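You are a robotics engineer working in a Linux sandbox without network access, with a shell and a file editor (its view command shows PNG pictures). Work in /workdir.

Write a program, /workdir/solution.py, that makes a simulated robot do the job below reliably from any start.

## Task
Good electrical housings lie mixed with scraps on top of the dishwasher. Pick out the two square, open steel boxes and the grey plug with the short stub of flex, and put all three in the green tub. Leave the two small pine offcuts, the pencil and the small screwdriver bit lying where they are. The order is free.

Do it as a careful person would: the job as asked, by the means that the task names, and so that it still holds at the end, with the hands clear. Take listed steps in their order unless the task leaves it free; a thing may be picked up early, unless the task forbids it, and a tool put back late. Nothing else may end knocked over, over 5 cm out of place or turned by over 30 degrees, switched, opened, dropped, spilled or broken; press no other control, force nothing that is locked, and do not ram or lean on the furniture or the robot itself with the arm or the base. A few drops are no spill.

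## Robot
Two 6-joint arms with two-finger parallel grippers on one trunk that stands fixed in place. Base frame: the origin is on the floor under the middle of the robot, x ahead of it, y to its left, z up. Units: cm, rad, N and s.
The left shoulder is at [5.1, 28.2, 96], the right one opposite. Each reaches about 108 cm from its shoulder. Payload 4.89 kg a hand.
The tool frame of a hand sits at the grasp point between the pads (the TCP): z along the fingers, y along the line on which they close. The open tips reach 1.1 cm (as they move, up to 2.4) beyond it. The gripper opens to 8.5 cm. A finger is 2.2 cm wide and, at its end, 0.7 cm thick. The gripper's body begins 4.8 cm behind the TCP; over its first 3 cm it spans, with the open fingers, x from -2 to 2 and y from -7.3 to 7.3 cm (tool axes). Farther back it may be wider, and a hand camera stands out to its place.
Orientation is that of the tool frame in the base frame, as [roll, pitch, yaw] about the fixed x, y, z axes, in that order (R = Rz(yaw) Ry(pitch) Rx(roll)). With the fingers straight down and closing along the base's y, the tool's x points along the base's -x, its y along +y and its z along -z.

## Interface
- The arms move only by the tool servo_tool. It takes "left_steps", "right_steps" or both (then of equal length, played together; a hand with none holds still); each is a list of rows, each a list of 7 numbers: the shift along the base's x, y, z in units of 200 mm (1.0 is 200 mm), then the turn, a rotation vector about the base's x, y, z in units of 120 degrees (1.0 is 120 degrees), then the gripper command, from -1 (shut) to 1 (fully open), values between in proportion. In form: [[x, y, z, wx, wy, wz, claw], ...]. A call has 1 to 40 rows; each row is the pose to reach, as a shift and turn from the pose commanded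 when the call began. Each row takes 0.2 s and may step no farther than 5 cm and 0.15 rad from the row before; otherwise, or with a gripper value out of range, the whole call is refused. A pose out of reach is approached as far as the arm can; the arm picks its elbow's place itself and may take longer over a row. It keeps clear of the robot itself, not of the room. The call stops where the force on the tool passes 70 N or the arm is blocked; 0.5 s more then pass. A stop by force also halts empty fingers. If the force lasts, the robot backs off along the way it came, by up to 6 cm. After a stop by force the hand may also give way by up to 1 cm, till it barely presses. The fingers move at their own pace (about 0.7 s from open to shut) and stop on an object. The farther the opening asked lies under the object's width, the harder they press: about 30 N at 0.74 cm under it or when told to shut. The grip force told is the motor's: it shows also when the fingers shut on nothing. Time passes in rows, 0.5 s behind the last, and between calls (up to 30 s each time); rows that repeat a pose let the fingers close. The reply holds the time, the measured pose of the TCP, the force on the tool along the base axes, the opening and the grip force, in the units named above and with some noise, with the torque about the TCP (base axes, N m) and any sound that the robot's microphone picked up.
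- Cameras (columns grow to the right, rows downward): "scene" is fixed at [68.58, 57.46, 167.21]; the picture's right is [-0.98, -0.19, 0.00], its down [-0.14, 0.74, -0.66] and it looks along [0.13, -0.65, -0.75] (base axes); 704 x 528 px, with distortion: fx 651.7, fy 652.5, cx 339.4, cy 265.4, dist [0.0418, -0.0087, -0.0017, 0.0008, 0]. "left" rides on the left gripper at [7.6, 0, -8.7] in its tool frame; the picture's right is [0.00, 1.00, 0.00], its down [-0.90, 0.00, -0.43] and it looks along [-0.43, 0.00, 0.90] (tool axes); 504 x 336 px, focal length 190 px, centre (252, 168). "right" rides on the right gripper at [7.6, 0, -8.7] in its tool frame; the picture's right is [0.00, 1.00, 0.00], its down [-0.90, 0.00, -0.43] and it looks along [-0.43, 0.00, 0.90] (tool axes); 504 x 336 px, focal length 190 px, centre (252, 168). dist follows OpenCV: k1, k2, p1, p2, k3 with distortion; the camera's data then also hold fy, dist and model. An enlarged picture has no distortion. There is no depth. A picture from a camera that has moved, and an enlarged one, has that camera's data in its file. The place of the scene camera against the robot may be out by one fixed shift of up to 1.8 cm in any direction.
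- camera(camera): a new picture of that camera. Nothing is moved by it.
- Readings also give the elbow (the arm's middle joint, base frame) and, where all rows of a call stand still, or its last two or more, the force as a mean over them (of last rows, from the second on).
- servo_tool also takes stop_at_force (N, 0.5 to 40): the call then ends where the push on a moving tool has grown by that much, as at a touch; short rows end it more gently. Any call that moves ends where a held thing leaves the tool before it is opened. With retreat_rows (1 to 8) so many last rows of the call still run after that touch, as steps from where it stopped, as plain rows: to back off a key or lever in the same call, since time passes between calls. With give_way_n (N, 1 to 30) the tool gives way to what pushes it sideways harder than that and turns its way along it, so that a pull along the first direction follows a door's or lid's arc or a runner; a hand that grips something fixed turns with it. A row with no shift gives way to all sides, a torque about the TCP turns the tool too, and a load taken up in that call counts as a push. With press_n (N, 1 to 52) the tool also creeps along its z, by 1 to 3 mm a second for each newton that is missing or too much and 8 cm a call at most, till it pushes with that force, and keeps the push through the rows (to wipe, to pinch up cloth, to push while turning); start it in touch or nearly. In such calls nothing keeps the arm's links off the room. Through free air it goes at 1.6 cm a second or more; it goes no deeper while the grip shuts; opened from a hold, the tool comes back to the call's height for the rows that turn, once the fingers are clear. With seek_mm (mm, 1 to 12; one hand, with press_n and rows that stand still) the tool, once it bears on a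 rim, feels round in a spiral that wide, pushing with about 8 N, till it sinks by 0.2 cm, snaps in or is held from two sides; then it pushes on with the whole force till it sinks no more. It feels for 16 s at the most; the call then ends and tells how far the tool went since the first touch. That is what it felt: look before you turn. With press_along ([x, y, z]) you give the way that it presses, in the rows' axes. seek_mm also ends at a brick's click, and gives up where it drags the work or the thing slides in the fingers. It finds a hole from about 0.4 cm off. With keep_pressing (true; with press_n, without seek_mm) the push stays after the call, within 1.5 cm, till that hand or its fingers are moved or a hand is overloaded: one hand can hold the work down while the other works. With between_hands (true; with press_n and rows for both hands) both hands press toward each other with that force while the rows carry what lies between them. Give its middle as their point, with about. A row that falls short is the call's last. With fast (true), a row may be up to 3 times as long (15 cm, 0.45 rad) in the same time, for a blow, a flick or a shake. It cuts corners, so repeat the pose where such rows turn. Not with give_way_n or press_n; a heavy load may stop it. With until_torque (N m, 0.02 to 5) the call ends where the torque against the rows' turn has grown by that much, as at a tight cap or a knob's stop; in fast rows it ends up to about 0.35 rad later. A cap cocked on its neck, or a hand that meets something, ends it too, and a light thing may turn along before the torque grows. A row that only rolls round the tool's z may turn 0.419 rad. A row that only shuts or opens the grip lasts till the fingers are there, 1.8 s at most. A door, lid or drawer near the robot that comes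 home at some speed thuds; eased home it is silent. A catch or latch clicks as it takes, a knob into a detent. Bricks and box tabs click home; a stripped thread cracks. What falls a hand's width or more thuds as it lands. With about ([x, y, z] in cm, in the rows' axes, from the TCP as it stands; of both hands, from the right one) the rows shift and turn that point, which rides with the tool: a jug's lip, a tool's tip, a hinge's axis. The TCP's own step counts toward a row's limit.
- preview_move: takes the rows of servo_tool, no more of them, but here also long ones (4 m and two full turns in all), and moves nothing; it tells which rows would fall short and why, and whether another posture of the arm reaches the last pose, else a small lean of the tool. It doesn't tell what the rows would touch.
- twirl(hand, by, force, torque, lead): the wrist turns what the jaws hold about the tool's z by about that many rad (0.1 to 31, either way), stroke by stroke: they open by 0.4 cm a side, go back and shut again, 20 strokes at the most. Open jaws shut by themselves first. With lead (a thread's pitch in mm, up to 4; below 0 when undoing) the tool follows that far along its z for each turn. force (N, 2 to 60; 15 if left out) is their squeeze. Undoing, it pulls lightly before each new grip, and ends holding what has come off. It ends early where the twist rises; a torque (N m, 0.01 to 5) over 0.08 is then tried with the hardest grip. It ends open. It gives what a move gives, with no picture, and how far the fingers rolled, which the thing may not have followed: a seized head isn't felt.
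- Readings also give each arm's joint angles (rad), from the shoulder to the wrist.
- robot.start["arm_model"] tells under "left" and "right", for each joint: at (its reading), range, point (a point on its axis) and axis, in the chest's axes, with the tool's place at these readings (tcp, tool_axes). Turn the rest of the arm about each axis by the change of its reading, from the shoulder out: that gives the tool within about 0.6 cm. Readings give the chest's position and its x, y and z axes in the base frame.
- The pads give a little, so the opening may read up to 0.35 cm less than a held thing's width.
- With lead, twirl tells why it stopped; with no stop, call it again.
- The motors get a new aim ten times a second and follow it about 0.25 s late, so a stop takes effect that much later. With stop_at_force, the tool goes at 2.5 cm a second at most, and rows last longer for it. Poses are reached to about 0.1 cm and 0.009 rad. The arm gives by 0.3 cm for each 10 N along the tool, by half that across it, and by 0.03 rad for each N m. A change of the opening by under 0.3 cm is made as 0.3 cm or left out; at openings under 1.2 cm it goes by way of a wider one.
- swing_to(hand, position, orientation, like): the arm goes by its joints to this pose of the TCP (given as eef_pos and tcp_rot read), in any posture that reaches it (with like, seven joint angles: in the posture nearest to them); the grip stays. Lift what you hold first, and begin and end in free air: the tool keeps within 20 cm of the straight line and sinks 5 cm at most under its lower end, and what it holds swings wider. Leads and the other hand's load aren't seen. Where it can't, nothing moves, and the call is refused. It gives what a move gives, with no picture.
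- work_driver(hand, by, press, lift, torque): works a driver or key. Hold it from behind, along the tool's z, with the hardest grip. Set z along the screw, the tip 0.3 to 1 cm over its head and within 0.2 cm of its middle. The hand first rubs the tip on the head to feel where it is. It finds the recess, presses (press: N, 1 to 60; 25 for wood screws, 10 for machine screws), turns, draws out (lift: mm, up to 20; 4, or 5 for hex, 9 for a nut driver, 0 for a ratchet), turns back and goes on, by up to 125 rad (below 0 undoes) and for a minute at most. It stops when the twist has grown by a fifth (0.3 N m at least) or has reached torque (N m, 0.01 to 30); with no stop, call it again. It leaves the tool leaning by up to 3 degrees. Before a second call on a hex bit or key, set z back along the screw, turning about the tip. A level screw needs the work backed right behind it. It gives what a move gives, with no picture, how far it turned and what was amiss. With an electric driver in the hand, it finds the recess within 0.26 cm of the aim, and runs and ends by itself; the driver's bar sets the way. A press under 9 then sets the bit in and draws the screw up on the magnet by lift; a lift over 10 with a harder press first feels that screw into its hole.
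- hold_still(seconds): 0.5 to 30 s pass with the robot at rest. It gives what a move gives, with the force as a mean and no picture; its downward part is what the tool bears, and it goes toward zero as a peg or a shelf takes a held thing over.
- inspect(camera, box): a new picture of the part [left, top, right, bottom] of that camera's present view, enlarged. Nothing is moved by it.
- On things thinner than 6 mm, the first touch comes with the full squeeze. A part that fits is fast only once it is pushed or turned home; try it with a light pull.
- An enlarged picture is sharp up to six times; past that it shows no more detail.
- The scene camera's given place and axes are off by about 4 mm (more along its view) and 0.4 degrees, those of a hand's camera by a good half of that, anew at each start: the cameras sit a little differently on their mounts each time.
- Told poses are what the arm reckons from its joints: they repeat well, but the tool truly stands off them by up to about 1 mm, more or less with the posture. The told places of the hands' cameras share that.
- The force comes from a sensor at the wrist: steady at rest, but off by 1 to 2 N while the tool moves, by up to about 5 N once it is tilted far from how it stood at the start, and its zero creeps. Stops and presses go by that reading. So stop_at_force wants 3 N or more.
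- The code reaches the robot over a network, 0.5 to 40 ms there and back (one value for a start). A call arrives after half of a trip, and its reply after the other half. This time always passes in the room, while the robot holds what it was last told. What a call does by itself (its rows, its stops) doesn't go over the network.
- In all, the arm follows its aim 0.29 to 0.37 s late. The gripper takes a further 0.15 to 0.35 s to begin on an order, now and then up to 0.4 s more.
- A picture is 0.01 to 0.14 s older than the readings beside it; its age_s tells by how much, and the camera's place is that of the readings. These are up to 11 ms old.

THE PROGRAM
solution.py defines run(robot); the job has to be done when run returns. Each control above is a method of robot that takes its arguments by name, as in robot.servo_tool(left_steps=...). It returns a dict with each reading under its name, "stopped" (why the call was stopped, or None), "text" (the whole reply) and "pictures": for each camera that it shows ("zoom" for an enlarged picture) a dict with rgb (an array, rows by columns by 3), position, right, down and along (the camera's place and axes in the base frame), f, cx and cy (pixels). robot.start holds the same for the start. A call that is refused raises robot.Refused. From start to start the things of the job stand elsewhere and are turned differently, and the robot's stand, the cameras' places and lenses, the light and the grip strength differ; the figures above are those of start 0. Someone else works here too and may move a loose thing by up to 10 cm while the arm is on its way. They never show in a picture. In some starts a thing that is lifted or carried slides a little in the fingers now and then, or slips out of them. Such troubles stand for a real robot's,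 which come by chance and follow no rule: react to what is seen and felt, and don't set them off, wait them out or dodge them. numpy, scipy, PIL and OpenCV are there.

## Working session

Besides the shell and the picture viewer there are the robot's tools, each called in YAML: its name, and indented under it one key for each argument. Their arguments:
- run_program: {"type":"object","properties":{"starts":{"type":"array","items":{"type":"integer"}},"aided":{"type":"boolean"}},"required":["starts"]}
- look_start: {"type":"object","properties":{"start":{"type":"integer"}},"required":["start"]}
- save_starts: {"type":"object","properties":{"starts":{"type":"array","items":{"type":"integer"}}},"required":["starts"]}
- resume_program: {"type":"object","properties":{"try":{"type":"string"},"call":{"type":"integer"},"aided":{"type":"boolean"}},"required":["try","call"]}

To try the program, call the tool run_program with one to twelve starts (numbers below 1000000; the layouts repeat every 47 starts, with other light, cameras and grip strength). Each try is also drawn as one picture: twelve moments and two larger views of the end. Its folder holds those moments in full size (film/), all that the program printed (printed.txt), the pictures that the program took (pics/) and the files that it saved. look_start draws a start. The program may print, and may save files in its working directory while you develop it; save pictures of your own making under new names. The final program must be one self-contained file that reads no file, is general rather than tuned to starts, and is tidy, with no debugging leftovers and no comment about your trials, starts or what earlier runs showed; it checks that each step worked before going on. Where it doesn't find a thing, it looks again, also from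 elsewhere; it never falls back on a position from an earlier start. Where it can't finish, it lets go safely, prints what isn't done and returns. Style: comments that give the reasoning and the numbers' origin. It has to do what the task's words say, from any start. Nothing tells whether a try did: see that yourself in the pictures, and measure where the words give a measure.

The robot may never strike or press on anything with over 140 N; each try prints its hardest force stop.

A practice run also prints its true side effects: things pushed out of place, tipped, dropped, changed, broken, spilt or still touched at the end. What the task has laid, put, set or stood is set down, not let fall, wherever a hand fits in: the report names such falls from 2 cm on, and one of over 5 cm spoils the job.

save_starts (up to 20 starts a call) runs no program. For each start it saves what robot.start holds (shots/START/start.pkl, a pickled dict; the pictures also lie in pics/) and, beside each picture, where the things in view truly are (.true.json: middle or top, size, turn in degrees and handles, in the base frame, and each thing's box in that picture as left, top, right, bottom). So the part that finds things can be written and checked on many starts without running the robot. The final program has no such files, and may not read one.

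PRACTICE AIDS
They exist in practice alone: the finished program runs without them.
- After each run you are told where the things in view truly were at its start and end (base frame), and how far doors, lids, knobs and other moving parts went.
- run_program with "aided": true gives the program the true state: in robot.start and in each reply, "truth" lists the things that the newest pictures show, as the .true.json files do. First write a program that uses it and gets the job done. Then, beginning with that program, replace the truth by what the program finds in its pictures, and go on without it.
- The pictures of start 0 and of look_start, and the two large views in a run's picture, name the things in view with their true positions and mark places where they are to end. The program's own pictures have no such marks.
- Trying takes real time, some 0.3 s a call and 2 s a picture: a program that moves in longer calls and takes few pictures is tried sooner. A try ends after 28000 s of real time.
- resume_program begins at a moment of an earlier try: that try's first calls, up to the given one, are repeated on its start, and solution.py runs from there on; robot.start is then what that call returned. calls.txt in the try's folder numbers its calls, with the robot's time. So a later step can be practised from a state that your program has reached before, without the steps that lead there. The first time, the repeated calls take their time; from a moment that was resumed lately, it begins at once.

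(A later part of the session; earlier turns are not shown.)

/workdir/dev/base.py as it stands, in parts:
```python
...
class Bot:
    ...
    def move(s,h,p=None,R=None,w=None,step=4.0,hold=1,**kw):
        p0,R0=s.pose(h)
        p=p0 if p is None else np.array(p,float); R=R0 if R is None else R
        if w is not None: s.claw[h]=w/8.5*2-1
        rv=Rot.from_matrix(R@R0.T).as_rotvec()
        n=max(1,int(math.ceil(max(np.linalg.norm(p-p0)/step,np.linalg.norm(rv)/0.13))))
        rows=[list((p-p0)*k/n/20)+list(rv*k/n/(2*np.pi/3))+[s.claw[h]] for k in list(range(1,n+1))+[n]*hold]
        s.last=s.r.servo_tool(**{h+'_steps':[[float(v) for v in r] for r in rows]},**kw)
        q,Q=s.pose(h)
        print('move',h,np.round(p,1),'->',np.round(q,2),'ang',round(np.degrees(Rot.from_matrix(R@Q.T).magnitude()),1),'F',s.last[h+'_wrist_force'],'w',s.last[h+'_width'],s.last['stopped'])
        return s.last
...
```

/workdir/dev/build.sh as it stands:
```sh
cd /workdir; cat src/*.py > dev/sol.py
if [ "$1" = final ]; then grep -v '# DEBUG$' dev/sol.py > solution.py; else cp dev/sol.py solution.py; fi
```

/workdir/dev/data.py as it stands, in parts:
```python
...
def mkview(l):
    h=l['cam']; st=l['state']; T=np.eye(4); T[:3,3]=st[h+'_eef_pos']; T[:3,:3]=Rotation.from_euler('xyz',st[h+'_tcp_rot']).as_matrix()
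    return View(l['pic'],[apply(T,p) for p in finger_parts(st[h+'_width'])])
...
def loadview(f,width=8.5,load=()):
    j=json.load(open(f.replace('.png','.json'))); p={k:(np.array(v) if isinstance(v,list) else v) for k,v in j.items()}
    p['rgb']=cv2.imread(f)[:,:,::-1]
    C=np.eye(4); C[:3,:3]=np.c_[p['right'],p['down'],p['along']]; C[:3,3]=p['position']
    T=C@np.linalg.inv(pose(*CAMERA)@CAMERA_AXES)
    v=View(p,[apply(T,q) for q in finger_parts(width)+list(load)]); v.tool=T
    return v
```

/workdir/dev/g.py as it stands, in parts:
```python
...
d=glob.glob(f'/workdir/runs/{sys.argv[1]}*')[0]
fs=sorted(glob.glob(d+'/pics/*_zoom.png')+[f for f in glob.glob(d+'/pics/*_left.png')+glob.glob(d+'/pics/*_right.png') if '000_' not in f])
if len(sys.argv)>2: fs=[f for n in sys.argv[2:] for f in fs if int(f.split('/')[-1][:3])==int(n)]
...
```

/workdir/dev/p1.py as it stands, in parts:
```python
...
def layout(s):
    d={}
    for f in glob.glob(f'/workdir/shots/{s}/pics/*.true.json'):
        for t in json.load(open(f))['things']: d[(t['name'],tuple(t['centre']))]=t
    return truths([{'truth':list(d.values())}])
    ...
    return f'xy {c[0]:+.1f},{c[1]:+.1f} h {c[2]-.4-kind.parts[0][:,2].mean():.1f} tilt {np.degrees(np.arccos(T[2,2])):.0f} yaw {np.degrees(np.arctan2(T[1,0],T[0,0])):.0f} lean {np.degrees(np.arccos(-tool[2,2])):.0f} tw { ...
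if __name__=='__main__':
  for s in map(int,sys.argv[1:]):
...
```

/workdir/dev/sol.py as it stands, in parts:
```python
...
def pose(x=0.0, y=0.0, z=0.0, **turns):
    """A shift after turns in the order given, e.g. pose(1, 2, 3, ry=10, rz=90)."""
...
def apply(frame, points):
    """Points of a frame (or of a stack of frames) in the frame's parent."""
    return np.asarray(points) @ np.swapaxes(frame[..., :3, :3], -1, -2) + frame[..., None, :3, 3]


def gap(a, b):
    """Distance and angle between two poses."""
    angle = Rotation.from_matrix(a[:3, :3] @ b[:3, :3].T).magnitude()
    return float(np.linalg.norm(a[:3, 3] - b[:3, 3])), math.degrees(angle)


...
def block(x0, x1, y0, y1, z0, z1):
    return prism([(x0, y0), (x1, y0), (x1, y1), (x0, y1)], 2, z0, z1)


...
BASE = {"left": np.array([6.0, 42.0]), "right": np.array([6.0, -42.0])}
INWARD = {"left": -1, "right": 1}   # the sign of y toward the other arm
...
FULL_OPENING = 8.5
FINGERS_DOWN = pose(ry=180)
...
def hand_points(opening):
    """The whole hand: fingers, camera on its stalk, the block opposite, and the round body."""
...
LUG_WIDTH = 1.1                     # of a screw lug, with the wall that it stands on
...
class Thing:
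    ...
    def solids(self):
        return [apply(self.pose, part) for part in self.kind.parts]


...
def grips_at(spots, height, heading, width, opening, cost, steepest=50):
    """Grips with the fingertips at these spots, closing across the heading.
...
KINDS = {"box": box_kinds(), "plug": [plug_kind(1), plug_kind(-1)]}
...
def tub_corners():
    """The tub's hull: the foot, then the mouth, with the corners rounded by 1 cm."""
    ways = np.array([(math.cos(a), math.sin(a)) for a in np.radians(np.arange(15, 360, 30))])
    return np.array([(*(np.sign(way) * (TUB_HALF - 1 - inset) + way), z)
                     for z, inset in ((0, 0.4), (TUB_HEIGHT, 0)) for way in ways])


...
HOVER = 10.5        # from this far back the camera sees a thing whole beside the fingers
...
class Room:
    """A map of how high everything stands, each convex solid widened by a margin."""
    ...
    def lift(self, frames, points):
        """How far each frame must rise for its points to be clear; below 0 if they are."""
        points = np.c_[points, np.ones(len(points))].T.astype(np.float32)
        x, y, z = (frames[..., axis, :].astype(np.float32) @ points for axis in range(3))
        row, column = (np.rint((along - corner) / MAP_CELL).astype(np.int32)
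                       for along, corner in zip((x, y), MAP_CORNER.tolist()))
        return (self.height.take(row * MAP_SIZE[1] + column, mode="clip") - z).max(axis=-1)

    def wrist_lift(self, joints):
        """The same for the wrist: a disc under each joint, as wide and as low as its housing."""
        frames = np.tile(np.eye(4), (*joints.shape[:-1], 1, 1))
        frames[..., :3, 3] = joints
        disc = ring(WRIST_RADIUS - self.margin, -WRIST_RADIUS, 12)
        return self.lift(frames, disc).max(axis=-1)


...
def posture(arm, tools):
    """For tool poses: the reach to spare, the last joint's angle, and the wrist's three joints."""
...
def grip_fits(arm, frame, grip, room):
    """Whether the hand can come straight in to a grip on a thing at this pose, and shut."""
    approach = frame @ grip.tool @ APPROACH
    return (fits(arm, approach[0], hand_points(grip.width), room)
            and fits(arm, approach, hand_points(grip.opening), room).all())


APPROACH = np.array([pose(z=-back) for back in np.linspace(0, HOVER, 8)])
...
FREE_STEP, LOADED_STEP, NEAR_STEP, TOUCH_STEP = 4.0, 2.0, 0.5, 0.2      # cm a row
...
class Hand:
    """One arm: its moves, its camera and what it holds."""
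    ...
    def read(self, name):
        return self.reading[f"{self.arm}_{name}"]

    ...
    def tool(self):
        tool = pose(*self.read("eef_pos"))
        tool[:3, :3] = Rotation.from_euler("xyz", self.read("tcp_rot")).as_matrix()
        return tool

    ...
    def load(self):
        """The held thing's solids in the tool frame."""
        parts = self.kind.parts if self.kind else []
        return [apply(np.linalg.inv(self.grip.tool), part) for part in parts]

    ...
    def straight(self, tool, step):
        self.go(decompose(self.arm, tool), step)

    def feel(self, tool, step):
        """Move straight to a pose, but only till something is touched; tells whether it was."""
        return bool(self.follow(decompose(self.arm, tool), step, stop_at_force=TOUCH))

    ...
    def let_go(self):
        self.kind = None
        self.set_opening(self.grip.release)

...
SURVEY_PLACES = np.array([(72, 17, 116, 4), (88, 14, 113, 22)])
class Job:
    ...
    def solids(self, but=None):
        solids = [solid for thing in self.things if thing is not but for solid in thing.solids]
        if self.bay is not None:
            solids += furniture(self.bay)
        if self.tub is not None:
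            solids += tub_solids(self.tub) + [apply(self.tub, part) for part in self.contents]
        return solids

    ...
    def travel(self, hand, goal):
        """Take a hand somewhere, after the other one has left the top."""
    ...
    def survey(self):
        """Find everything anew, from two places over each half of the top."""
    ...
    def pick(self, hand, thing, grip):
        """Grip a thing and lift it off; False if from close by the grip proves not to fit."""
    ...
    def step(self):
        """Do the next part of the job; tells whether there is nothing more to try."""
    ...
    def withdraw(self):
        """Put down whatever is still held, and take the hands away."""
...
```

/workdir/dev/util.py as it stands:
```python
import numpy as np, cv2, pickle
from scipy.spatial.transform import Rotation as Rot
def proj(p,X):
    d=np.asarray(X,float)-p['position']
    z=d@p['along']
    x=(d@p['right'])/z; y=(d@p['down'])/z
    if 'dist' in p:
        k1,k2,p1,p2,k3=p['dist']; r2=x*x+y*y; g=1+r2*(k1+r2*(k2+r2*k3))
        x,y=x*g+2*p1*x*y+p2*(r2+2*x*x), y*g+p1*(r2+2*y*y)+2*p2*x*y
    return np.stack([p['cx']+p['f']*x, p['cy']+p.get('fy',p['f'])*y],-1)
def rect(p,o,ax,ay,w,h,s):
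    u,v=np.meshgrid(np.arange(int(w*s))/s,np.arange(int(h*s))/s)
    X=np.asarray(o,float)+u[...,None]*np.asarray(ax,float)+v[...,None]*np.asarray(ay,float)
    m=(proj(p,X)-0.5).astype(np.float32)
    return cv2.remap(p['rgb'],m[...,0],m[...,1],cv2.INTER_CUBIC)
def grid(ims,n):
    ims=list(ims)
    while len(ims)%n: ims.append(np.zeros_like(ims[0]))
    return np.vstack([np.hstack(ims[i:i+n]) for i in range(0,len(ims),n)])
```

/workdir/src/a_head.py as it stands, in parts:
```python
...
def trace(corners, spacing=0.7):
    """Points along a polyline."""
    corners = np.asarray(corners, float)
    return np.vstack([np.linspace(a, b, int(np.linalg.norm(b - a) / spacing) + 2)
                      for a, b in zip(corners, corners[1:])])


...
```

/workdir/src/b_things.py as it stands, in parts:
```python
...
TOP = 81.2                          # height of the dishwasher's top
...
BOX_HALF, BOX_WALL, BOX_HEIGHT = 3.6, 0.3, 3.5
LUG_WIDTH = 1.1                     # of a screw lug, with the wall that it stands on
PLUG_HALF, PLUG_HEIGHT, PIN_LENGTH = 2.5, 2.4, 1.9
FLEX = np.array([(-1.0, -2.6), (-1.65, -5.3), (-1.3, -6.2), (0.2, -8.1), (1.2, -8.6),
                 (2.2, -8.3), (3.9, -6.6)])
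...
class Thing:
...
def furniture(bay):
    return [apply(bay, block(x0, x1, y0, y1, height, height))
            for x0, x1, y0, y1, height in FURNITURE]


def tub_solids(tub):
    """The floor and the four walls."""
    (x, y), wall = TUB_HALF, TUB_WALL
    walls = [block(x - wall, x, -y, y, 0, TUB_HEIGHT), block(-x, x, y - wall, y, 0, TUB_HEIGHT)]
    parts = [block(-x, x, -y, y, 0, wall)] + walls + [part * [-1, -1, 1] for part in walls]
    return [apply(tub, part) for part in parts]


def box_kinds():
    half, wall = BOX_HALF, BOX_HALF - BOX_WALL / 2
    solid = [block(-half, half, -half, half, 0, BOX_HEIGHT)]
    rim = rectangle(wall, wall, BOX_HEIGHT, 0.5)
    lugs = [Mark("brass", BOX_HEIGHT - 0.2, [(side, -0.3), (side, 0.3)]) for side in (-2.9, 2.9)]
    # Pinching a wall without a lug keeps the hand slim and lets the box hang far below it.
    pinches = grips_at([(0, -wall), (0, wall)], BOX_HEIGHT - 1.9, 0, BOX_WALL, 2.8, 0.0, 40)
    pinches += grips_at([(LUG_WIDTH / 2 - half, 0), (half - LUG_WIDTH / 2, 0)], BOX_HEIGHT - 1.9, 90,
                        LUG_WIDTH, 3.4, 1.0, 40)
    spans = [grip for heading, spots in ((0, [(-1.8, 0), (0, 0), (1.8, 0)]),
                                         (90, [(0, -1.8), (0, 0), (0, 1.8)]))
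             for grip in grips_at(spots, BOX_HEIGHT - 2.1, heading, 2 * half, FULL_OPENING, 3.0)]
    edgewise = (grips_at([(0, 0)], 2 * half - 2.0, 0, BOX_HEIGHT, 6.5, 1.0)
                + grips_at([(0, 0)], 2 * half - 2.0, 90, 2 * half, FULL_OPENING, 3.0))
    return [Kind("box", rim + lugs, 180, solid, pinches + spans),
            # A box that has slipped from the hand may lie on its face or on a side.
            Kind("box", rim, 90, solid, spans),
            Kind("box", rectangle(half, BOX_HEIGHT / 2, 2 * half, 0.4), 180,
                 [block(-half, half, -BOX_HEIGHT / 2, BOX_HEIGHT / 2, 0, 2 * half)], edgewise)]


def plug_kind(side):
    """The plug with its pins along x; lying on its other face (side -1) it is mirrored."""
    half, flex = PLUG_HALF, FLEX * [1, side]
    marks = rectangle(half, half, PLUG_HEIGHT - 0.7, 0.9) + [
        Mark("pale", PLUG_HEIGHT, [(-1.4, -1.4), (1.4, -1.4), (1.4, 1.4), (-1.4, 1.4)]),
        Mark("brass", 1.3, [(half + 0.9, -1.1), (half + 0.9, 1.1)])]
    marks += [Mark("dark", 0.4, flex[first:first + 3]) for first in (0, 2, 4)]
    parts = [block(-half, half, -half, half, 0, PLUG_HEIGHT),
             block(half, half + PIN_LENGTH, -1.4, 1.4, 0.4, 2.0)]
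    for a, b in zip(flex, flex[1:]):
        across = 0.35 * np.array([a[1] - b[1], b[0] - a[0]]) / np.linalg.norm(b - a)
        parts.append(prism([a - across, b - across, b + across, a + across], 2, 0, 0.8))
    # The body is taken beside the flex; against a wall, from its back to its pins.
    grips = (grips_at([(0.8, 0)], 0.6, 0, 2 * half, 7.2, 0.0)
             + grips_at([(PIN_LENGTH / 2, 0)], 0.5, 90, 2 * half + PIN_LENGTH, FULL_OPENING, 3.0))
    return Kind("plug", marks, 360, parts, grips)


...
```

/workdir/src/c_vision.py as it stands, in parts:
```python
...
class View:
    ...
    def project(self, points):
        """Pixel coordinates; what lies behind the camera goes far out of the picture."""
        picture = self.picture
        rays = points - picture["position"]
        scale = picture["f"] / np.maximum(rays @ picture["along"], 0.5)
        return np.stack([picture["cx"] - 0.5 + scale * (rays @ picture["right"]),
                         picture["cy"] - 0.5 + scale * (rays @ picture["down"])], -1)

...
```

View /workdir/dev/v.png

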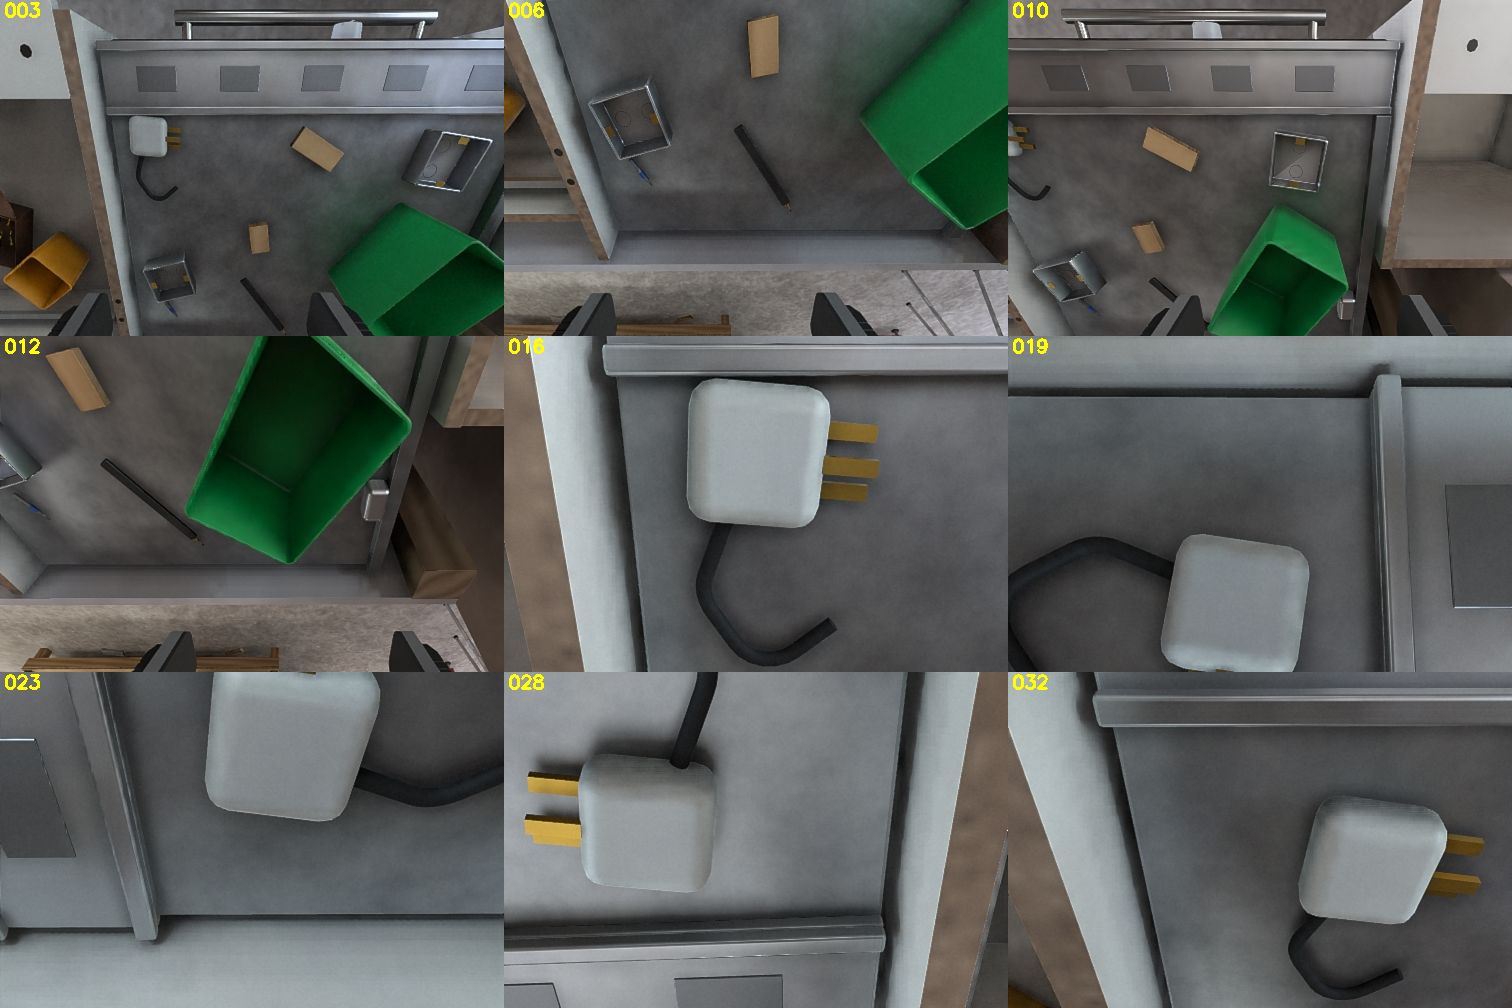

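```bash
cd /workdir; cat > dev/x2.py <<'E'

def truth_of(hand, name):
    r = hand.robot.camera(camera="scene")
    return [(t["centre"], t["yaw"], t["tilt"]) for t in r["truth"] if name in t["name"]]


def run(robot):
    job = Job(robot)
    job.survey()
    hand = job.hands[0]
    tests = [("plug", "back-pins", grips_at([(0.95, 0)], 0.4, 90, 6.9, 7.9, 0, 0)),
             ("plug", "flex", grips_at([(-1.36, -4.1)], 0.2, 76.5, 0.7, 2.5, 0, 0)),
             ("plug", "pins", grips_at([(3.8, 0)], 0.25, 0, 2.85, 4.2, 0, 0)),
             ("plug", "flex end", grips_at([(3.05, -7.45)], 0.15, 45, 0.7, 2.5, 0, 0)),
             ("box", "lug", [g for g in KINDS["box"][0].grips if g.cost == 1 and g.width == LUG_WIDTH]),
             ("box", "span", [g for g in KINDS["box"][0].grips if g.cost == 3 and g.width > 7])]
    for name, label, grips in tests:
        print("==", label)
        try:
            thing = min((t for t in job.things if t.kind.name == name), key=lambda t: t.pose[1, 3])
            room = Room(job.solids(but=thing) + job.scraps, 0.4)
            ok = [g for g in grips if grip_fits("right", thing.pose, g, room)]
            if not ok:
                print("no fit"); continue
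            g = min(ok, key=lambda g: abs(posture("right", thing.pose @ g.tool)[1]))
            print(truth_of(hand, name))
            if not job.pick(hand, thing, g):
                print("no pick"); continue
            hand.straight(pose(z=6) @ hand.tool, LOADED_STEP)
            print("up 8", hand.read("width"), truth_of(hand, name))
            hand.feel(pose(z=-8.3) @ hand.tool, NEAR_STEP)
            hand.let_go()
            job.things.append(thing)
            hand.straight(hand.tool @ pose(z=-HOVER), LOADED_STEP)
        except Setback as e:
            print("setback", e)
            job.survey()
    job.withdraw()
E
cat dev/sol.py dev/x2.py > solution.py
```

```text
(no output)
```

run_program:
  starts: [1,14]
  aided: true

```text
start 1: the program ran to its end; ended at 200 s after 98 calls; force stops 0; side effects: none; picture: runs/015_start1/film.png
truly, at the start (base frame, cm): single steel back box middle [76.1, 11.7, 82.9], turned 22.0 degrees; green tub middle [93.1, 10.0, 88.4], turned 91.0 degrees; single steel back box middle [86.1, -19.7, 82.9], turned 101.0 degrees; plug with a flex stub middle [76.2, -21.5, 82.4], turned 10.0 degrees
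truly, at the end (base frame, cm): single steel back box middle [76.1, 11.7, 82.9], turned 22.0 degrees; green tub middle [93.1, 10.0, 88.4], turned 91.0 degrees; single steel back box middle [85.8, -25.4, 82.9], turned 100.0 degrees; plug with a flex stub middle [76.5, -21.7, 82.4], turned 13.0 degrees
truly, parts that move: built-in dishwasher program dial turns from 0 (shut) to 240 (open) degrees: 0 at the start, 0 to 0 on the way, 0 at the end; top peninsula drawer slides from 0 (shut) to 400 (open) mm: 0 at the start, 0 to 0 on the way, 0 at the end
  tub [93.2  9.8] 0.06
  found box [(0.82, 76.0, 12.0), (0.65, 86.0, -19.0)]
  found plug [(0.63, 74.0, -19.0)]
== back-pins
[([76.2, -21.5, 82.4], 10.0, 0)]
  close plug 0.9 [ 74.6 -18.2] [0.5 2. ] tub 0.0
  shut 6.91 20.8 [0.1, -0.2, -0.1]
up 8 6.91 [([76.2, -21.6, 90.3], 10.0, 0)]
== flex
[([76.1, -21.6, 82.4], 10.0, 0)]
  close plug 0.62 [ 74.6 -18.3] [0.1 1. ] tub 0.0
  shut 0.68 21.3 [0.0, -0.3, 0.6]
up 8 0.68 [([76.2, -21.6, 90.4], 11.0, 0)]
== pins
[([76.2, -21.6, 82.4], 11.0, 0)]
  close plug 0.91 [ 74.7 -18.1] [0.2 0. ] tub 0.0
  shut 2.81 20.5 [0.1, -0.2, 0.6]
up 8 2.81 [([76.2, -21.6, 90.2], 10.0, 3)]
== flex end
[([76.1, -21.6, 82.4], 10.0, 0)]
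  close plug 0.64 [ 74.7 -18.3] [0.2 0. ] tub 0.0
  shut 0.76 21.1 [0.4, 0.1, 0.6]
  slip [ 79. -25.  86.] [ 79. -25.  92.] 0.0 stopped in row 5 (right hand): the held thing left the tool; the commanded pose is now the measured one None
setback the plug slipped from the right hand
  tub [93.2  9.8] 0.05
  found box [(0.8, 76.0, 12.0), (0.66, 86.0, -25.0)]
  found plug [(0.61, 75.0, -19.0)]
== lug
[([76.1, 11.7, 82.9], 22.0, 0), ([85.6, -25.1, 82.9], 101.0, 0)]
  close box 0.88 [ 85.5 -24.8] [0.1 1. ] tub 0.0
  shut 0.29 16.5 [0.6, -0.2, 0.3]
setback the fingers did not close on the box
  tub [93.2  9.8] 0.05
  found box [(0.81, 76.0, 12.0), (0.66, 86.0, -25.0)]
  found plug [(0.6, 75.0, -19.0)]
== span
[([76.1, 11.7, 82.9], 22.0, 0), ([85.6, -25.4, 82.9], 101.0, 0)]
  close box 0.92 [ 85.8 -25.3] [0.2 3. ] tub 0.0
  shut 7.25 20.9 [0.5, 0.2, 0.7]
up 8 7.25 [([76.1, 11.7, 82.9], 22.0, 0), ([85.8, -25.3, 90.9], 101.0, 0), ([81.5, -56.0, 80.3], -18.0, 0)]

start 14: the program ran to its end; ended at 157 s after 79 calls; force stops 0; side effects: none; picture: runs/015_start14/film.png
truly, at the start (base frame, cm): single steel back box middle [80.3, 3.2, 82.9], turned -20.0 degrees; green tub middle [95.0, 10.9, 88.4], turned 0.0 degrees; single steel back box middle [91.4, -15.1, 82.9], turned -119.0 degrees; plug with a flex stub middle [75.8, -17.8, 82.4], turned 52.0 degrees
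truly, at the end (base frame, cm): single steel back box middle [80.3, 3.2, 82.9], turned -20.0 degrees; green tub middle [95.0, 10.9, 88.4], turned 0.0 degrees; single steel back box middle [91.3, -15.3, 82.9], turned -119.0 degrees; plug with a flex stub middle [75.5, -18.7, 82.4], turned 47.0 degrees
truly, parts that move: built-in dishwasher program dial turns from 0 (shut) to 240 (open) degrees: 0 at the start, 0 to 0 on the way, 0 at the end; built-in dishwasher door turns from 0 (shut) to 88 (open) degrees: -0 at the start, -0 to -0 on the way, -0 at the end
  tub [95.5 10.9] 0.06
  found box [(0.8, 91.0, -15.0), (0.82, 80.0, 3.0)]
  found plug [(0.74, 73.0, -16.0)]
== back-pins
[([75.8, -17.8, 82.4], 52.0, 0)]
  close plug 0.87 [ 72.4 -16.8] [0.3 2. ] tub 0.0
  shut 6.87 42.3 [0.6, 0.6, -0.2]
up 8 6.87 [([75.6, -18.1, 90.4], 51.0, 0)]
== flex
[([75.6, -18.1, 82.4], 51.0, 0)]
  close plug 0.88 [ 72.2 -17. ] [0.3 2. ] tub 0.0
  shut 0.69 42.3 [0.2, -0.7, 0.1]
up 8 0.69 [([75.4, -18.3, 90.4], 50.0, 0)]
== pins
[([75.4, -18.3, 82.4], 50.0, 0)]
  close plug 0.86 [ 72.4 -16.8] [0.2 2. ] tub 0.0
  shut 2.79 43.0 [0.3, -0.8, -0.3]
up 8 2.79 [([75.4, -18.7, 90.3], 47.0, 0)]
== flex end
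no fit
== lug
[([80.3, 3.2, 82.9], -20.0, 0), ([91.4, -15.1, 82.9], -119.0, 0)]
  close box 0.87 [ 91.2 -15.5] [0.4 1. ] tub 0.18
  shut 0.27 38.3 [0.6, -0.9, 0.2]
setback the fingers did not close on the box
  tub [95.5 10.9] 0.06
  found box [(0.79, 91.0, -15.0), (0.83, 80.0, 3.0)]
  found plug [(0.76, 72.0, -17.0)]
== span
[([80.3, 3.2, 82.9], -20.0, 0), ([91.4, -15.1, 82.9], -119.0, 0)]
  close box 0.92 [ 91.3 -15.4] [0.3 0. ] tub 0.02
  shut 7.2 42.9 [1.5, 0.0, 0.3]
up 8 7.2 [([80.3, 3.2, 82.9], -20.0, 0), ([91.3, -15.3, 90.9], -119.0, 0)]
```

```bash
cd /workdir/dev; cat > q3.py <<'E'
from p1 import *
import re
from util import grid
ims=[]
for d in sorted(glob.glob('../runs/013_start*')):
    txt=open(d+'/printed.txt').read().splitlines()
    fs=[f for f in sorted(glob.glob(d+'/pics/*_left.png')) if '000_' not in f]
    ent=[i for i,l in enumerate(txt) if l.startswith('  entry')]
    print(d,len(fs),len(ent))
    for f,i in zip(fs,ent):
        name=[l for l in txt[:i] if l.startswith('fetch')][-1].split()[1]
        v=loadview(f,0.3 if name=='box' else 5)
        print('  ',f[-12:],name,txt[i-1],txt[i])
        im=v.picture['rgb'][:,:,::-1].copy(); im[v.green>0]//=1
        m=(v.green==0)&(v.open>0); im[m]=im[m]//2+np.array([0,0,70],np.uint8)
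        cv2.putText(im,d[-1]+' '+f[-12:-9],(4,16),0,.6,(0,255,255),2); ims.append(im)
g=grid(ims,5); g=cv2.resize(g,None,fx=1800/g.shape[1],fy=1800/g.shape[1],interpolation=cv2.INTER_AREA); cv2.imwrite('v.png',g)
E
python q3.py
```

```text
../runs/013_start1 3 3
   043_left.png box   tub [90.   5.4] 0.03   entry True 0.2 0.6
   065_left.png box   tub [89.9  5.4] 0.04   entry True 0.4 0.5
   124_left.png plug   tub [90.   5.4] 0.08   entry True 0.4 1.5
../runs/013_start2 3 3
   024_left.png box   tub [99.6 15.7] 0.06   entry True 0.4 0.1
   065_left.png box   tub [99.6 15.7] 0.09   entry True 0.4 0.2
   085_left.png plug   tub [99.4 16. ] 0.12   entry True 0.0 0.2
../runs/013_start3 3 3
   024_left.png box   tub [92.1 15.2] 0.03   entry True 0.2 1.4
   064_left.png box   tub [92.  15.2] 0.09   entry True 0.2 0.5
   083_left.png plug   tub [92.  15.2] 0.1   entry True 0.2 0.5
../runs/013_start4 3 3
   070_left.png box   tub [104.   17.1] 0.04   entry True 0.5 2.2
   111_left.png box   tub [104.3  16.8] 0.09   entry True 0.2 3.0
   149_left.png plug   tub [103.9  17.1] 0.08   entry True 0.5 1.7
../runs/013_start5 3 3
   026_left.png box   tub [89.1 13.3] 0.03   entry True 0.1 1.1
   064_left.png box   tub [88.2 13.3] 0.12   entry True 1.0 0.8
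   072_left.png box   tub [88.1 13.3] 0.12   entry True 1.0 0.3
../runs/013_start6 4 4
   027_left.png box   tub [101.   19.7] 0.06   entry True 0.5 1.4
   068_left.png box   tub [98.2 21.1] 0.29   entry True 3.5 89.3
   079_left.png box   tub [101.5  19.9] 0.12   entry True 0.1 0.4
   097_left.png plug   tub [101.4  19.8] 0.11   entry True 0.2 0.4
```

View /workdir/dev/v.png

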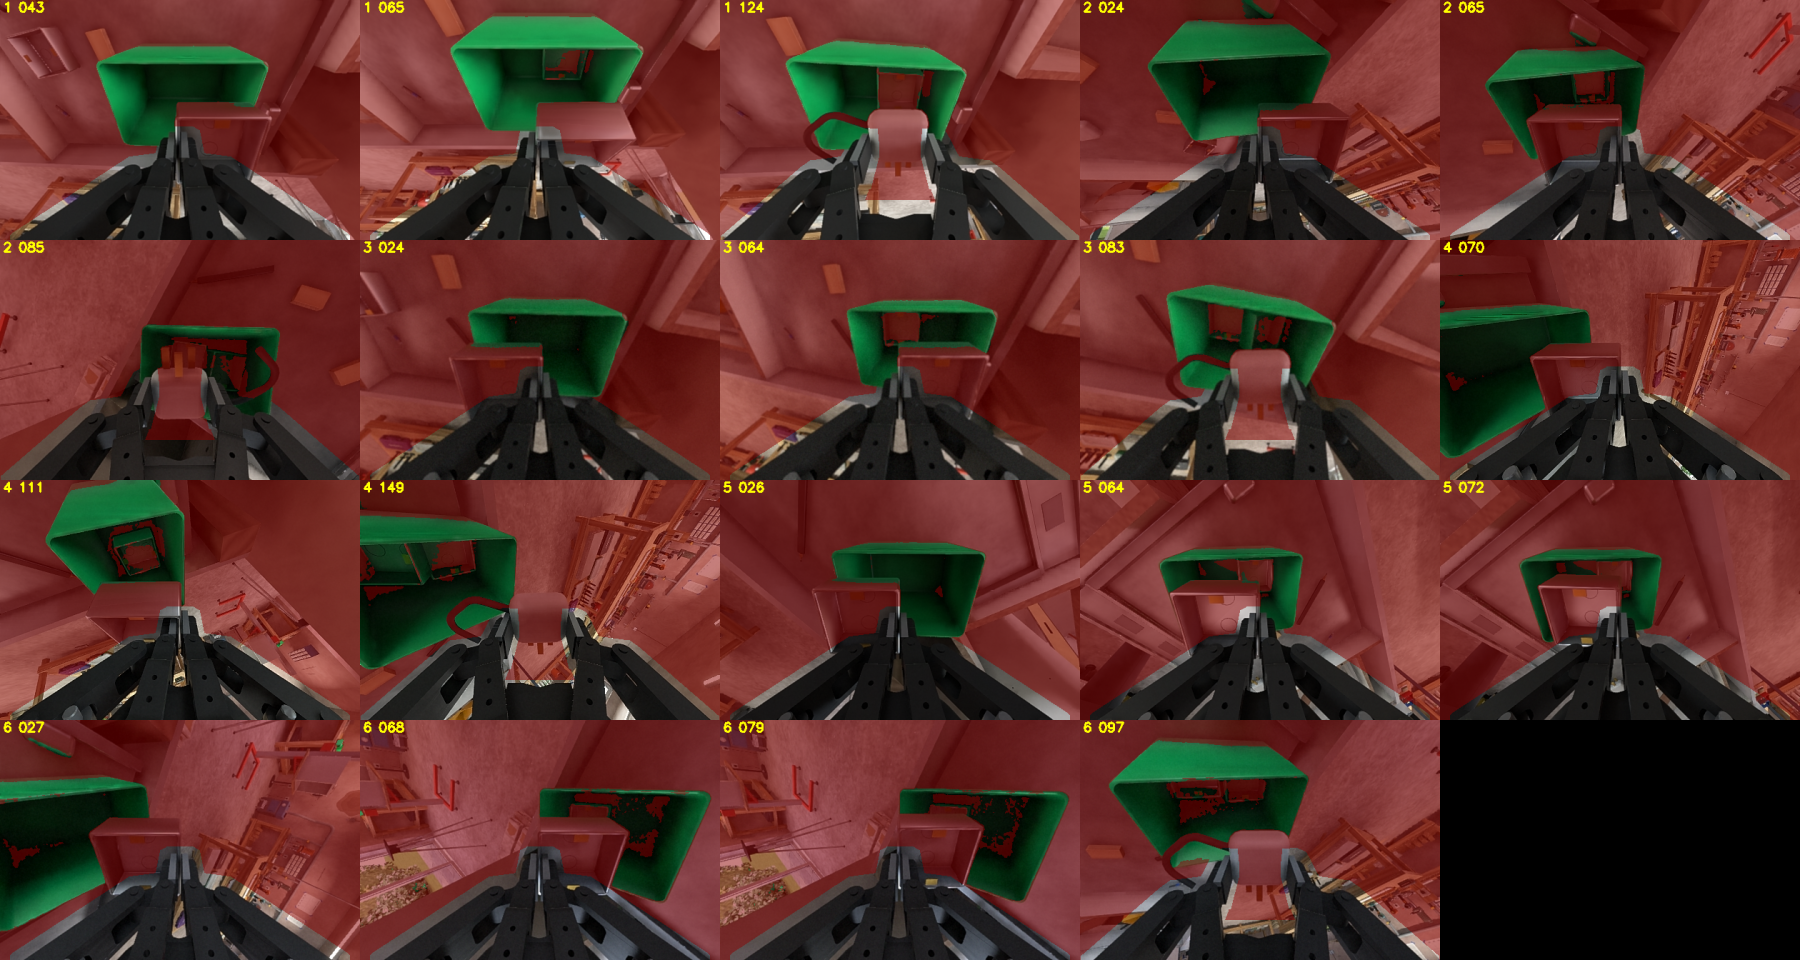

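```bash
cd /workdir; python - <<'E'
import re
p='src/b_things.py'; s=open(p).read()
s=s.replace('''LUG_WIDTH = 1.1                     # of a screw lug, with the wall that it stands on
PLUG_HALF, PLUG_HEIGHT, PIN_LENGTH = 2.5, 2.4, 1.9
''','''PLUG_HALF, PLUG_HEIGHT = 2.5, 2.4
PIN_LENGTH, PINS_HALF, FLEX_WIDTH = 1.9, 1.4, 0.7
''')
s=s.replace('''    # Pinching a wall without a lug keeps the hand slim and lets the box hang far below it.
    pinches = grips_at([(0, -wall), (0, wall)], BOX_HEIGHT - 1.9, 0, BOX_WALL, 2.8, 0.0, 40)
    pinches += grips_at([(LUG_WIDTH / 2 - half, 0), (half - LUG_WIDTH / 2, 0)], BOX_HEIGHT - 1.9, 90,
                        LUG_WIDTH, 3.4, 1.0, 40)
''','''    # Pinching a wall keeps the hand slim and lets the box hang far below it.  The two walls
    # with a screw lug are the second choice.
    pinches = (grips_at([(0, -wall), (0, wall)], BOX_HEIGHT - 1.9, 0, BOX_WALL, 2.8, 0.0)
               + grips_at([(-wall, 0), (wall, 0)], BOX_HEIGHT - 1.9, 90, BOX_WALL, 2.8, 1.0))
''')
s=s.replace('''block(half, half + PIN_LENGTH, -1.4, 1.4, 0.4, 2.0)]''','''block(half, half + PIN_LENGTH, -PINS_HALF, PINS_HALF, 0.4, 2.0)]''')
s=s.replace("across = 0.35 * np.array","across = FLEX_WIDTH / 2 * np.array")
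s=s.replace('''    # The body is taken beside the flex; against a wall, from its back to its pins.
    grips = (grips_at([(0.8, 0)], 0.6, 0, 2 * half, 7.2, 0.0)
             + grips_at([(PIN_LENGTH / 2, 0)], 0.5, 90, 2 * half + PIN_LENGTH, FULL_OPENING, 3.0))
''','''    # The body is taken beside the flex.  Against a wall it is taken from its back to its pins,
    # and in a corner by the pins alone or by the stiff root of the flex.
    root = flex[1] - flex[0]
    grips = (grips_at([(0.8, 0)], 0.6, 0, 2 * half, 7.2, 0.0)
             + grips_at([(0.8, 0)], 0.6, 0, 2 * half, 6.2, 1.0)
             + grips_at([(PIN_LENGTH / 2, 0)], 0.4, 90, 2 * half + PIN_LENGTH, 8.2, 2.0)
             + grips_at([(half + 1.3, 0)], 0.25, 0, 2 * PINS_HALF, 4.2, 3.0, 20)
             + grips_at([flex[0] + 0.55 * root], 0.2, math.degrees(math.atan2(root[1], root[0])),
                        FLEX_WIDTH, 2.5, 3.5, 10))
''')
open(p,'w').write(s)
E
bash dev/build.sh; cd dev; cat > dry.py <<'E'
# kinematic dry run of the planner, with perception replaced by the truth
import sol,io,contextlib,traceback
from p1 import *
bays=pickle.load(open('/workdir/dev/bays.pkl','rb'))
class Robot:
    class Refused(Exception): pass
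    def __init__(s):
        s.T={a:pose(50,-25*INWARD[a],118)@FINGERS_DOWN for a in BASE}; s.w={a:8.5 for a in BASE}; s.start=s.state(); s.rows=0; s.job=None; s.hits=[]
    def state(s):
        d={'stopped':None}
        for a in BASE: d.update({a+'_eef_pos':s.T[a][:3,3].tolist(),a+'_tcp_rot':Rotation.from_matrix(s.T[a][:3,:3]).as_euler('xyz').tolist(),a+'_width':s.w[a],a+'_finger_force':0,a+'_wrist_force':0})
        return d
    def servo_tool(s,left_steps=None,right_steps=None,stop_at_force=None):
        a='left' if left_steps else 'right'; rows=np.array(left_steps or right_steps); T0=s.T[a]; prev=T0
        h=[h for h in s.job.hands if h.arm==a][0]
        s.w[a]=max((rows[-1,6]+1)/2*8.5,s.cur.width if rows[-1,6]<-.99 else 0)
        for r in rows:
            T=np.eye(4); T[:3,:3]=Rotation.from_rotvec(np.radians(r[3:6]*120)).as_matrix()@T0[:3,:3]; T[:3,3]=T0[:3,3]+20*r[:3]
            d,an=gap(T,prev)
            if d>5 or an>8.59: raise s.Refused(f'{d} {an}')
            sp,tw,j=posture(a,T)
            if sp<-.7 or abs(tw)>172: s.hits.append(('reach',round(float(sp),1),round(float(tw))))
            l=s.room.lift(T,hand_points(round(s.w[a],1))); w=s.room.wrist_lift(j)
            if l>.05 or w>1: s.hits.append(('hit',round(float(l),1),round(float(w),1),np.round(T[:3,3]).tolist()))
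            prev=T
        s.T[a]=prev; s.rows+=len(rows)+3; return s.state()
def dry(bay,tub,things,verbose=False):
    R=Robot(); J=Job(R); R.job=J; R.room=Room(furniture(bay)+tub_solids(tub),.1); log=[]; inside=[]
    def survey():
        for hand in J.hands:
            hand.opening=8.5
            for x,y,z,lean in SURVEY_PLACES: J.travel(hand,pose(x,-INWARD[hand.arm]*y,z,ry=-lean)@FINGERS_DOWN)
        if J.bay is None: J.things=things
        J.bay,J.tub,J.surveyed=bay,tub,True
    J.survey=survey; J.locate_tub=lambda v,a:True
    sol.Hand.look=lambda s,box=None:None
    sol.tub_misfit=lambda v,t:0; sol.find_again=lambda v,k,f:Thing(k,f,1)
    sol.tub_contents=lambda v,t:(np.zeros(1),list(inside))
    pick=J.pick
    def p(hand,thing,grip): R.cur=grip; log.append(f'{hand.arm[0]}{grip.cost:.1f}'); return pick(hand,thing,grip)
    J.pick=p; put=J.put_in_tub
    def q(hand,goal):
        k=hand.kind; T=np.linalg.inv(tub)@goal@np.linalg.inv(hand.grip.tool); m=apply(T,[k.parts[0].mean(0)])[0]
        low=apply(T,np.vstack(k.parts))[:,2].min()-.4
        put(hand,goal); log.append(f'[{k.name[0]} {low:.1f}]')
        inside.append(apply(pose(m[0],m[1],.4,rz=np.degrees(np.arctan2(T[1,0],T[0,0]))),k.parts[0]))
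    J.put_in_tub=q
    with contextlib.redirect_stdout(sys.stdout if verbose else io.StringIO()):
        for _ in range(30):
            try:
                if J.step(): break
            except Setback as e:
                if verbose: traceback.print_exc()
                log.append(f'<{e}>'); J.setbacks+=1; J.surveyed=False
                if J.setbacks>=int(2+5*(len(J.things)>1)): break
        J.withdraw()
    return J.missing,' '.join(log),R.hits[:3],R.rows
def make(s,seed=None):
    tr=layout(s); bay=bays[s]; tub=tr['tub'][0]; things=[Thing(KINDS[n][0],f,1) for n in ('box','plug') for f in tr[n]]
    if seed is not None:
        rng=np.random.default_rng(seed)
        def jig(T):
            r,a=10*rng.random()**.5,rng.uniform(0,2*np.pi); return pose(r*np.cos(a),r*np.sin(a))@T@pose(rz=rng.uniform(0,360))
        F=furniture(bay); R=Room(F,.5)
        while 1:
            t=jig(tub)
            if R.lift(t,tub_corners())<=.01 and np.hypot(*(t[:2,3]-BASE['left']))<107: tub=t; break
        F=F+[apply(tub,tub_corners())]
        for th in things:
            R=Room(F,.3)
            while 1:
                t=jig(th.pose)
                if R.lift(t,np.vstack(th.kind.parts))<=.01: th.pose=t; break
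            F=F+th.solids
    return bay,tub,things
if __name__=='__main__':
    for a in sys.argv[1:]:
        s,*seed=map(int,a.rstrip('v').split(':')); t0=time.time()
        bay,tub,things=make(s,*seed); where=' '.join(f'{t.pose[0,3]:.0f},{t.pose[1,3]:.0f}' for t in things)
        m,log,hits,rows=dry(bay,tub,things,a[-1]=='v')
        print('FAIL' if m else 'ok  ',a,f'tub {tub[0,3]:.0f},{tub[1,3]:.0f}',where if m else '',log,hits or '',f'{time.time()-t0:.0f}s',flush=True)
E
export OMP_NUM_THREADS=1; python dry.py 0 1 2 3 4 5 6 7 8 9 > d1.txt 2>&1 & python dry.py 10 11 12 13 14 15 16 17 18 19 > d2.txt 2>&1; wait; cat d1.txt d2.txt
```

```text
ok   0 tub 102,17  l0.0 [b 0.0] r0.5 l0.0 [b 1.2] l0.5 [p 3.7]  7s
ok   1 tub 93,10  l0.0 [b 0.3] l1.5 [b 1.0] l0.5 [p 3.5]  4s
ok   2 tub 100,16  l0.0 [b 0.0] r1.0 l0.0 [b 1.0] l0.0 [p 3.5]  6s
ok   3 tub 92,15  l0.0 [b -0.0] r0.0 l0.0 [b 2.2] l0.0 [p 3.4]  7s
ok   4 tub 104,17  l0.0 [b 0.0] r0.5 l0.0 [b 3.5] l0.5 [p 4.6]  6s
FAIL 5 tub 89,13 72,16 92,-24 69,-25 l0.0 [b -0.0] r0.0 l0.0 [b 2.7] <no hand can grip the plug> <no hand can grip the plug>  5s
ok   6 tub 101,20  l0.0 [b -0.0] r0.0 l0.0 [b 1.1] l0.0 [p 3.5]  8s
ok   7 tub 98,13  l0.0 [b -0.0] l1.0 [b 2.5] l0.5 [p 3.5]  6s
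ok   8 tub 95,16  l0.0 [b -0.0] l1.0 [b 3.5] l1.5 [p 3.5] [('hit', -12.0, 117.5, [95.0, 17.0, 99.0]), ('hit', -11.5, 117.9, [95.0, 17.0, 99.0]), ('hit', -11.1, 118.3, [95.0, 17.0, 98.0])] 5s
ok   9 tub 87,12  l0.0 [b -0.0] r0.0 l0.0 [b 1.7] l1.0 [p 3.5]  5s
ok   10 tub 90,13  l0.0 [b 0.0] r0.5 l0.0 [b 2.8] l0.5 [p 3.5]  6s
ok   11 tub 93,-0  l0.5 r0.0 [b -0.0] r0.0 [b 1.4] r0.0 [p 3.5]  6s
ok   12 tub 106,17  l0.0 [b 1.7] r0.5 l0.0 [b 3.5] l1.0 [p 4.8]  6s
ok   13 tub 98,7  l0.0 [b 0.1] r0.0 l0.0 [b 2.6] l1.0 [p 4.4]  5s
ok   14 tub 95,11  l0.0 [b -0.0] r0.0 l0.0 [b 3.5] l0.0 [p 3.5]  6s
ok   15 tub 100,16  l0.0 [b 0.0] r0.5 l0.0 [b 2.4] l0.5 [p 3.4]  7s
FAIL 16 tub 100,17 74,21 106,-8 70,-22 l0.0 [b -0.0] r3.0 l0.0 [b 2.5] <no hand can grip the plug> <no hand can grip the plug>  6s
ok   17 tub 102,17  l0.0 [b 0.0] r0.5 l0.0 [b 2.6] l1.5 [p 3.5]  7s
ok   18 tub 94,12  l0.0 [b 0.0] r0.0 l0.0 [b 2.6] l1.0 [p 3.5]  6s
ok   19 tub 102,15  l0.0 [b 0.2] l1.5 [b 4.0] r2.5 l0.0 [p 3.5]  6s
```

```bash
cd /workdir/dev; cat > q1.py <<'E'
from dry import *
names='front left bracket cabR cabL back pillar'.split()
for s in (5,16):
  bay,tub,things=make(s); k=things[-1].kind; fr=things[-1].pose
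  print(np.linalg.inv(bay)@fr[:,3], np.degrees(np.arctan2(fr[1,0],fr[0,0])))
  for g in k.grips:
    if g.cost not in (0,1,2,3,3.5) or abs(g.tool[2,2])<.999: continue
    ap=fr@g.tool@APPROACH
    sp,tw,j=posture('right',ap)
    print(round(g.cost,1),g.opening,round(sp.min()),round(tw[0]),Room([],.1).lift(ap,hand_points(g.opening)).max(),Room([],.1).lift(ap,hand_points(g.width)).max(),[ (n,round(float(Room([s],.1).lift(ap,hand_points(g.opening)).max()),1)) for n,s in zip(names,furniture(bay)) if Room([s],.1).lift(ap,hand_points(g.opening)).max()>0])
E
python q1.py
```

```text
[  2.68071087 -23.63698208   0.           1.        ] 85.0
0.0 7.2 22 81 -1.1450577 -0.5950546 [('front', 0.9)]
0.0 7.2 22 -99 -1.1450577 -0.5950546 [('front', 0.9)]
1.0 6.2 22 81 -0.8650589 -0.5950546 [('front', 1.1)]
1.0 6.2 22 -99 -0.8650589 -0.5950546 [('front', 1.1)]
2.0 8.2 22 171 -0.84928894 -0.39928436 [('cabR', 0.7)]
2.0 8.2 22 -9 -0.84928894 -0.39928436 [('cabR', 0.7)]
3.0 4.2 21 79 -0.40166473 -0.2516632 [('front', 1.6)]
3.0 4.2 21 -101 -0.40166473 -0.2516632 [('front', 1.6)]
3.5 2.5 19 -20 -0.24746704 -0.19746399 [('cabR', 1.3)]
3.5 2.5 19 160 -0.24746704 -0.19746399 [('cabR', 1.3)]
[  3.08531709 -25.0733145    0.           1.        ] 92.0
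0.0 7.2 21 85 -1.1450577 -0.5950546 [('front', 0.9)]
0.0 7.2 21 -95 -1.1450577 -0.5950546 [('front', 0.9)]
1.0 6.2 21 85 -0.8650589 -0.5950546 [('front', 1.1)]
1.0 6.2 21 -95 -0.8650589 -0.5950546 [('front', 1.1)]
2.0 8.2 21 175 -0.84928894 -0.39928436 [('cabR', 0.9)]
2.0 8.2 21 -5 -0.84928894 -0.39928436 [('cabR', 0.9)]
3.0 4.2 20 82 -0.40166473 -0.2516632 [('front', 1.6)]
3.0 4.2 20 -98 -0.40166473 -0.2516632 [('front', 1.6)]
3.5 2.5 18 -16 -0.24746704 -0.19746399 [('cabR', 1.4)]
3.5 2.5 18 164 -0.24746704 -0.19746399 [('cabR', 1.4)]
```

```bash
cd /workdir/dev; cat > q4.py <<'E'
from data import *
from util import grid
ims=[]
after=pose(75.7,-20.5,TOP,rz=81)@pose(-.95,3.55); before=pose(72.8,-24.5,TOP,rz=85)@pose(-.95,3.55)
for n,T in ((16,before),(19,after),(28,after),(32,after)):
    v=loadview(f'../runs/014_start5/pics/{n:03d}_zoom.png'); im=cv2.resize(v.picture['rgb'][:,:,::-1],None,fx=2,fy=2,interpolation=cv2.INTER_CUBIC)
    def dr(P,c):
        for p in v.project(apply(T,P)): cv2.circle(im,tuple(int(x) for x in 2*p+.5),1,c,-1)
    dr(block(2.5,4.4,-.32,.32,1.6,2.0),(0,0,255)); dr(block(2.5,4.4,.78,1.42,.4,.8),(255,0,0)); dr(block(2.5,4.4,-1.42,-.78,.4,.8),(255,0,0))
    dr(trace(np.c_[FLEX,[.8]+[.35]*6],.3),(0,255,255)); dr(block(-2.5,2.5,-2.5,2.5,1.7,1.7),(0,255,0))
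    B=pose(66.5,-1.5,TOP); T=B
    dr(trace([(0,-29,1.5),(0,-15,1.5)]),(255,0,255)); dr(trace([(0,-29,0),(0,-15,0)]),(255,255,0)); dr(trace([(0,-29.9,5.6),(15,-29.9,5.6)]),(255,0,255))
    ims.append(im)
cv2.imwrite('v.png',grid(ims,2))
E
python q4.py
```

```text
(no output)
```

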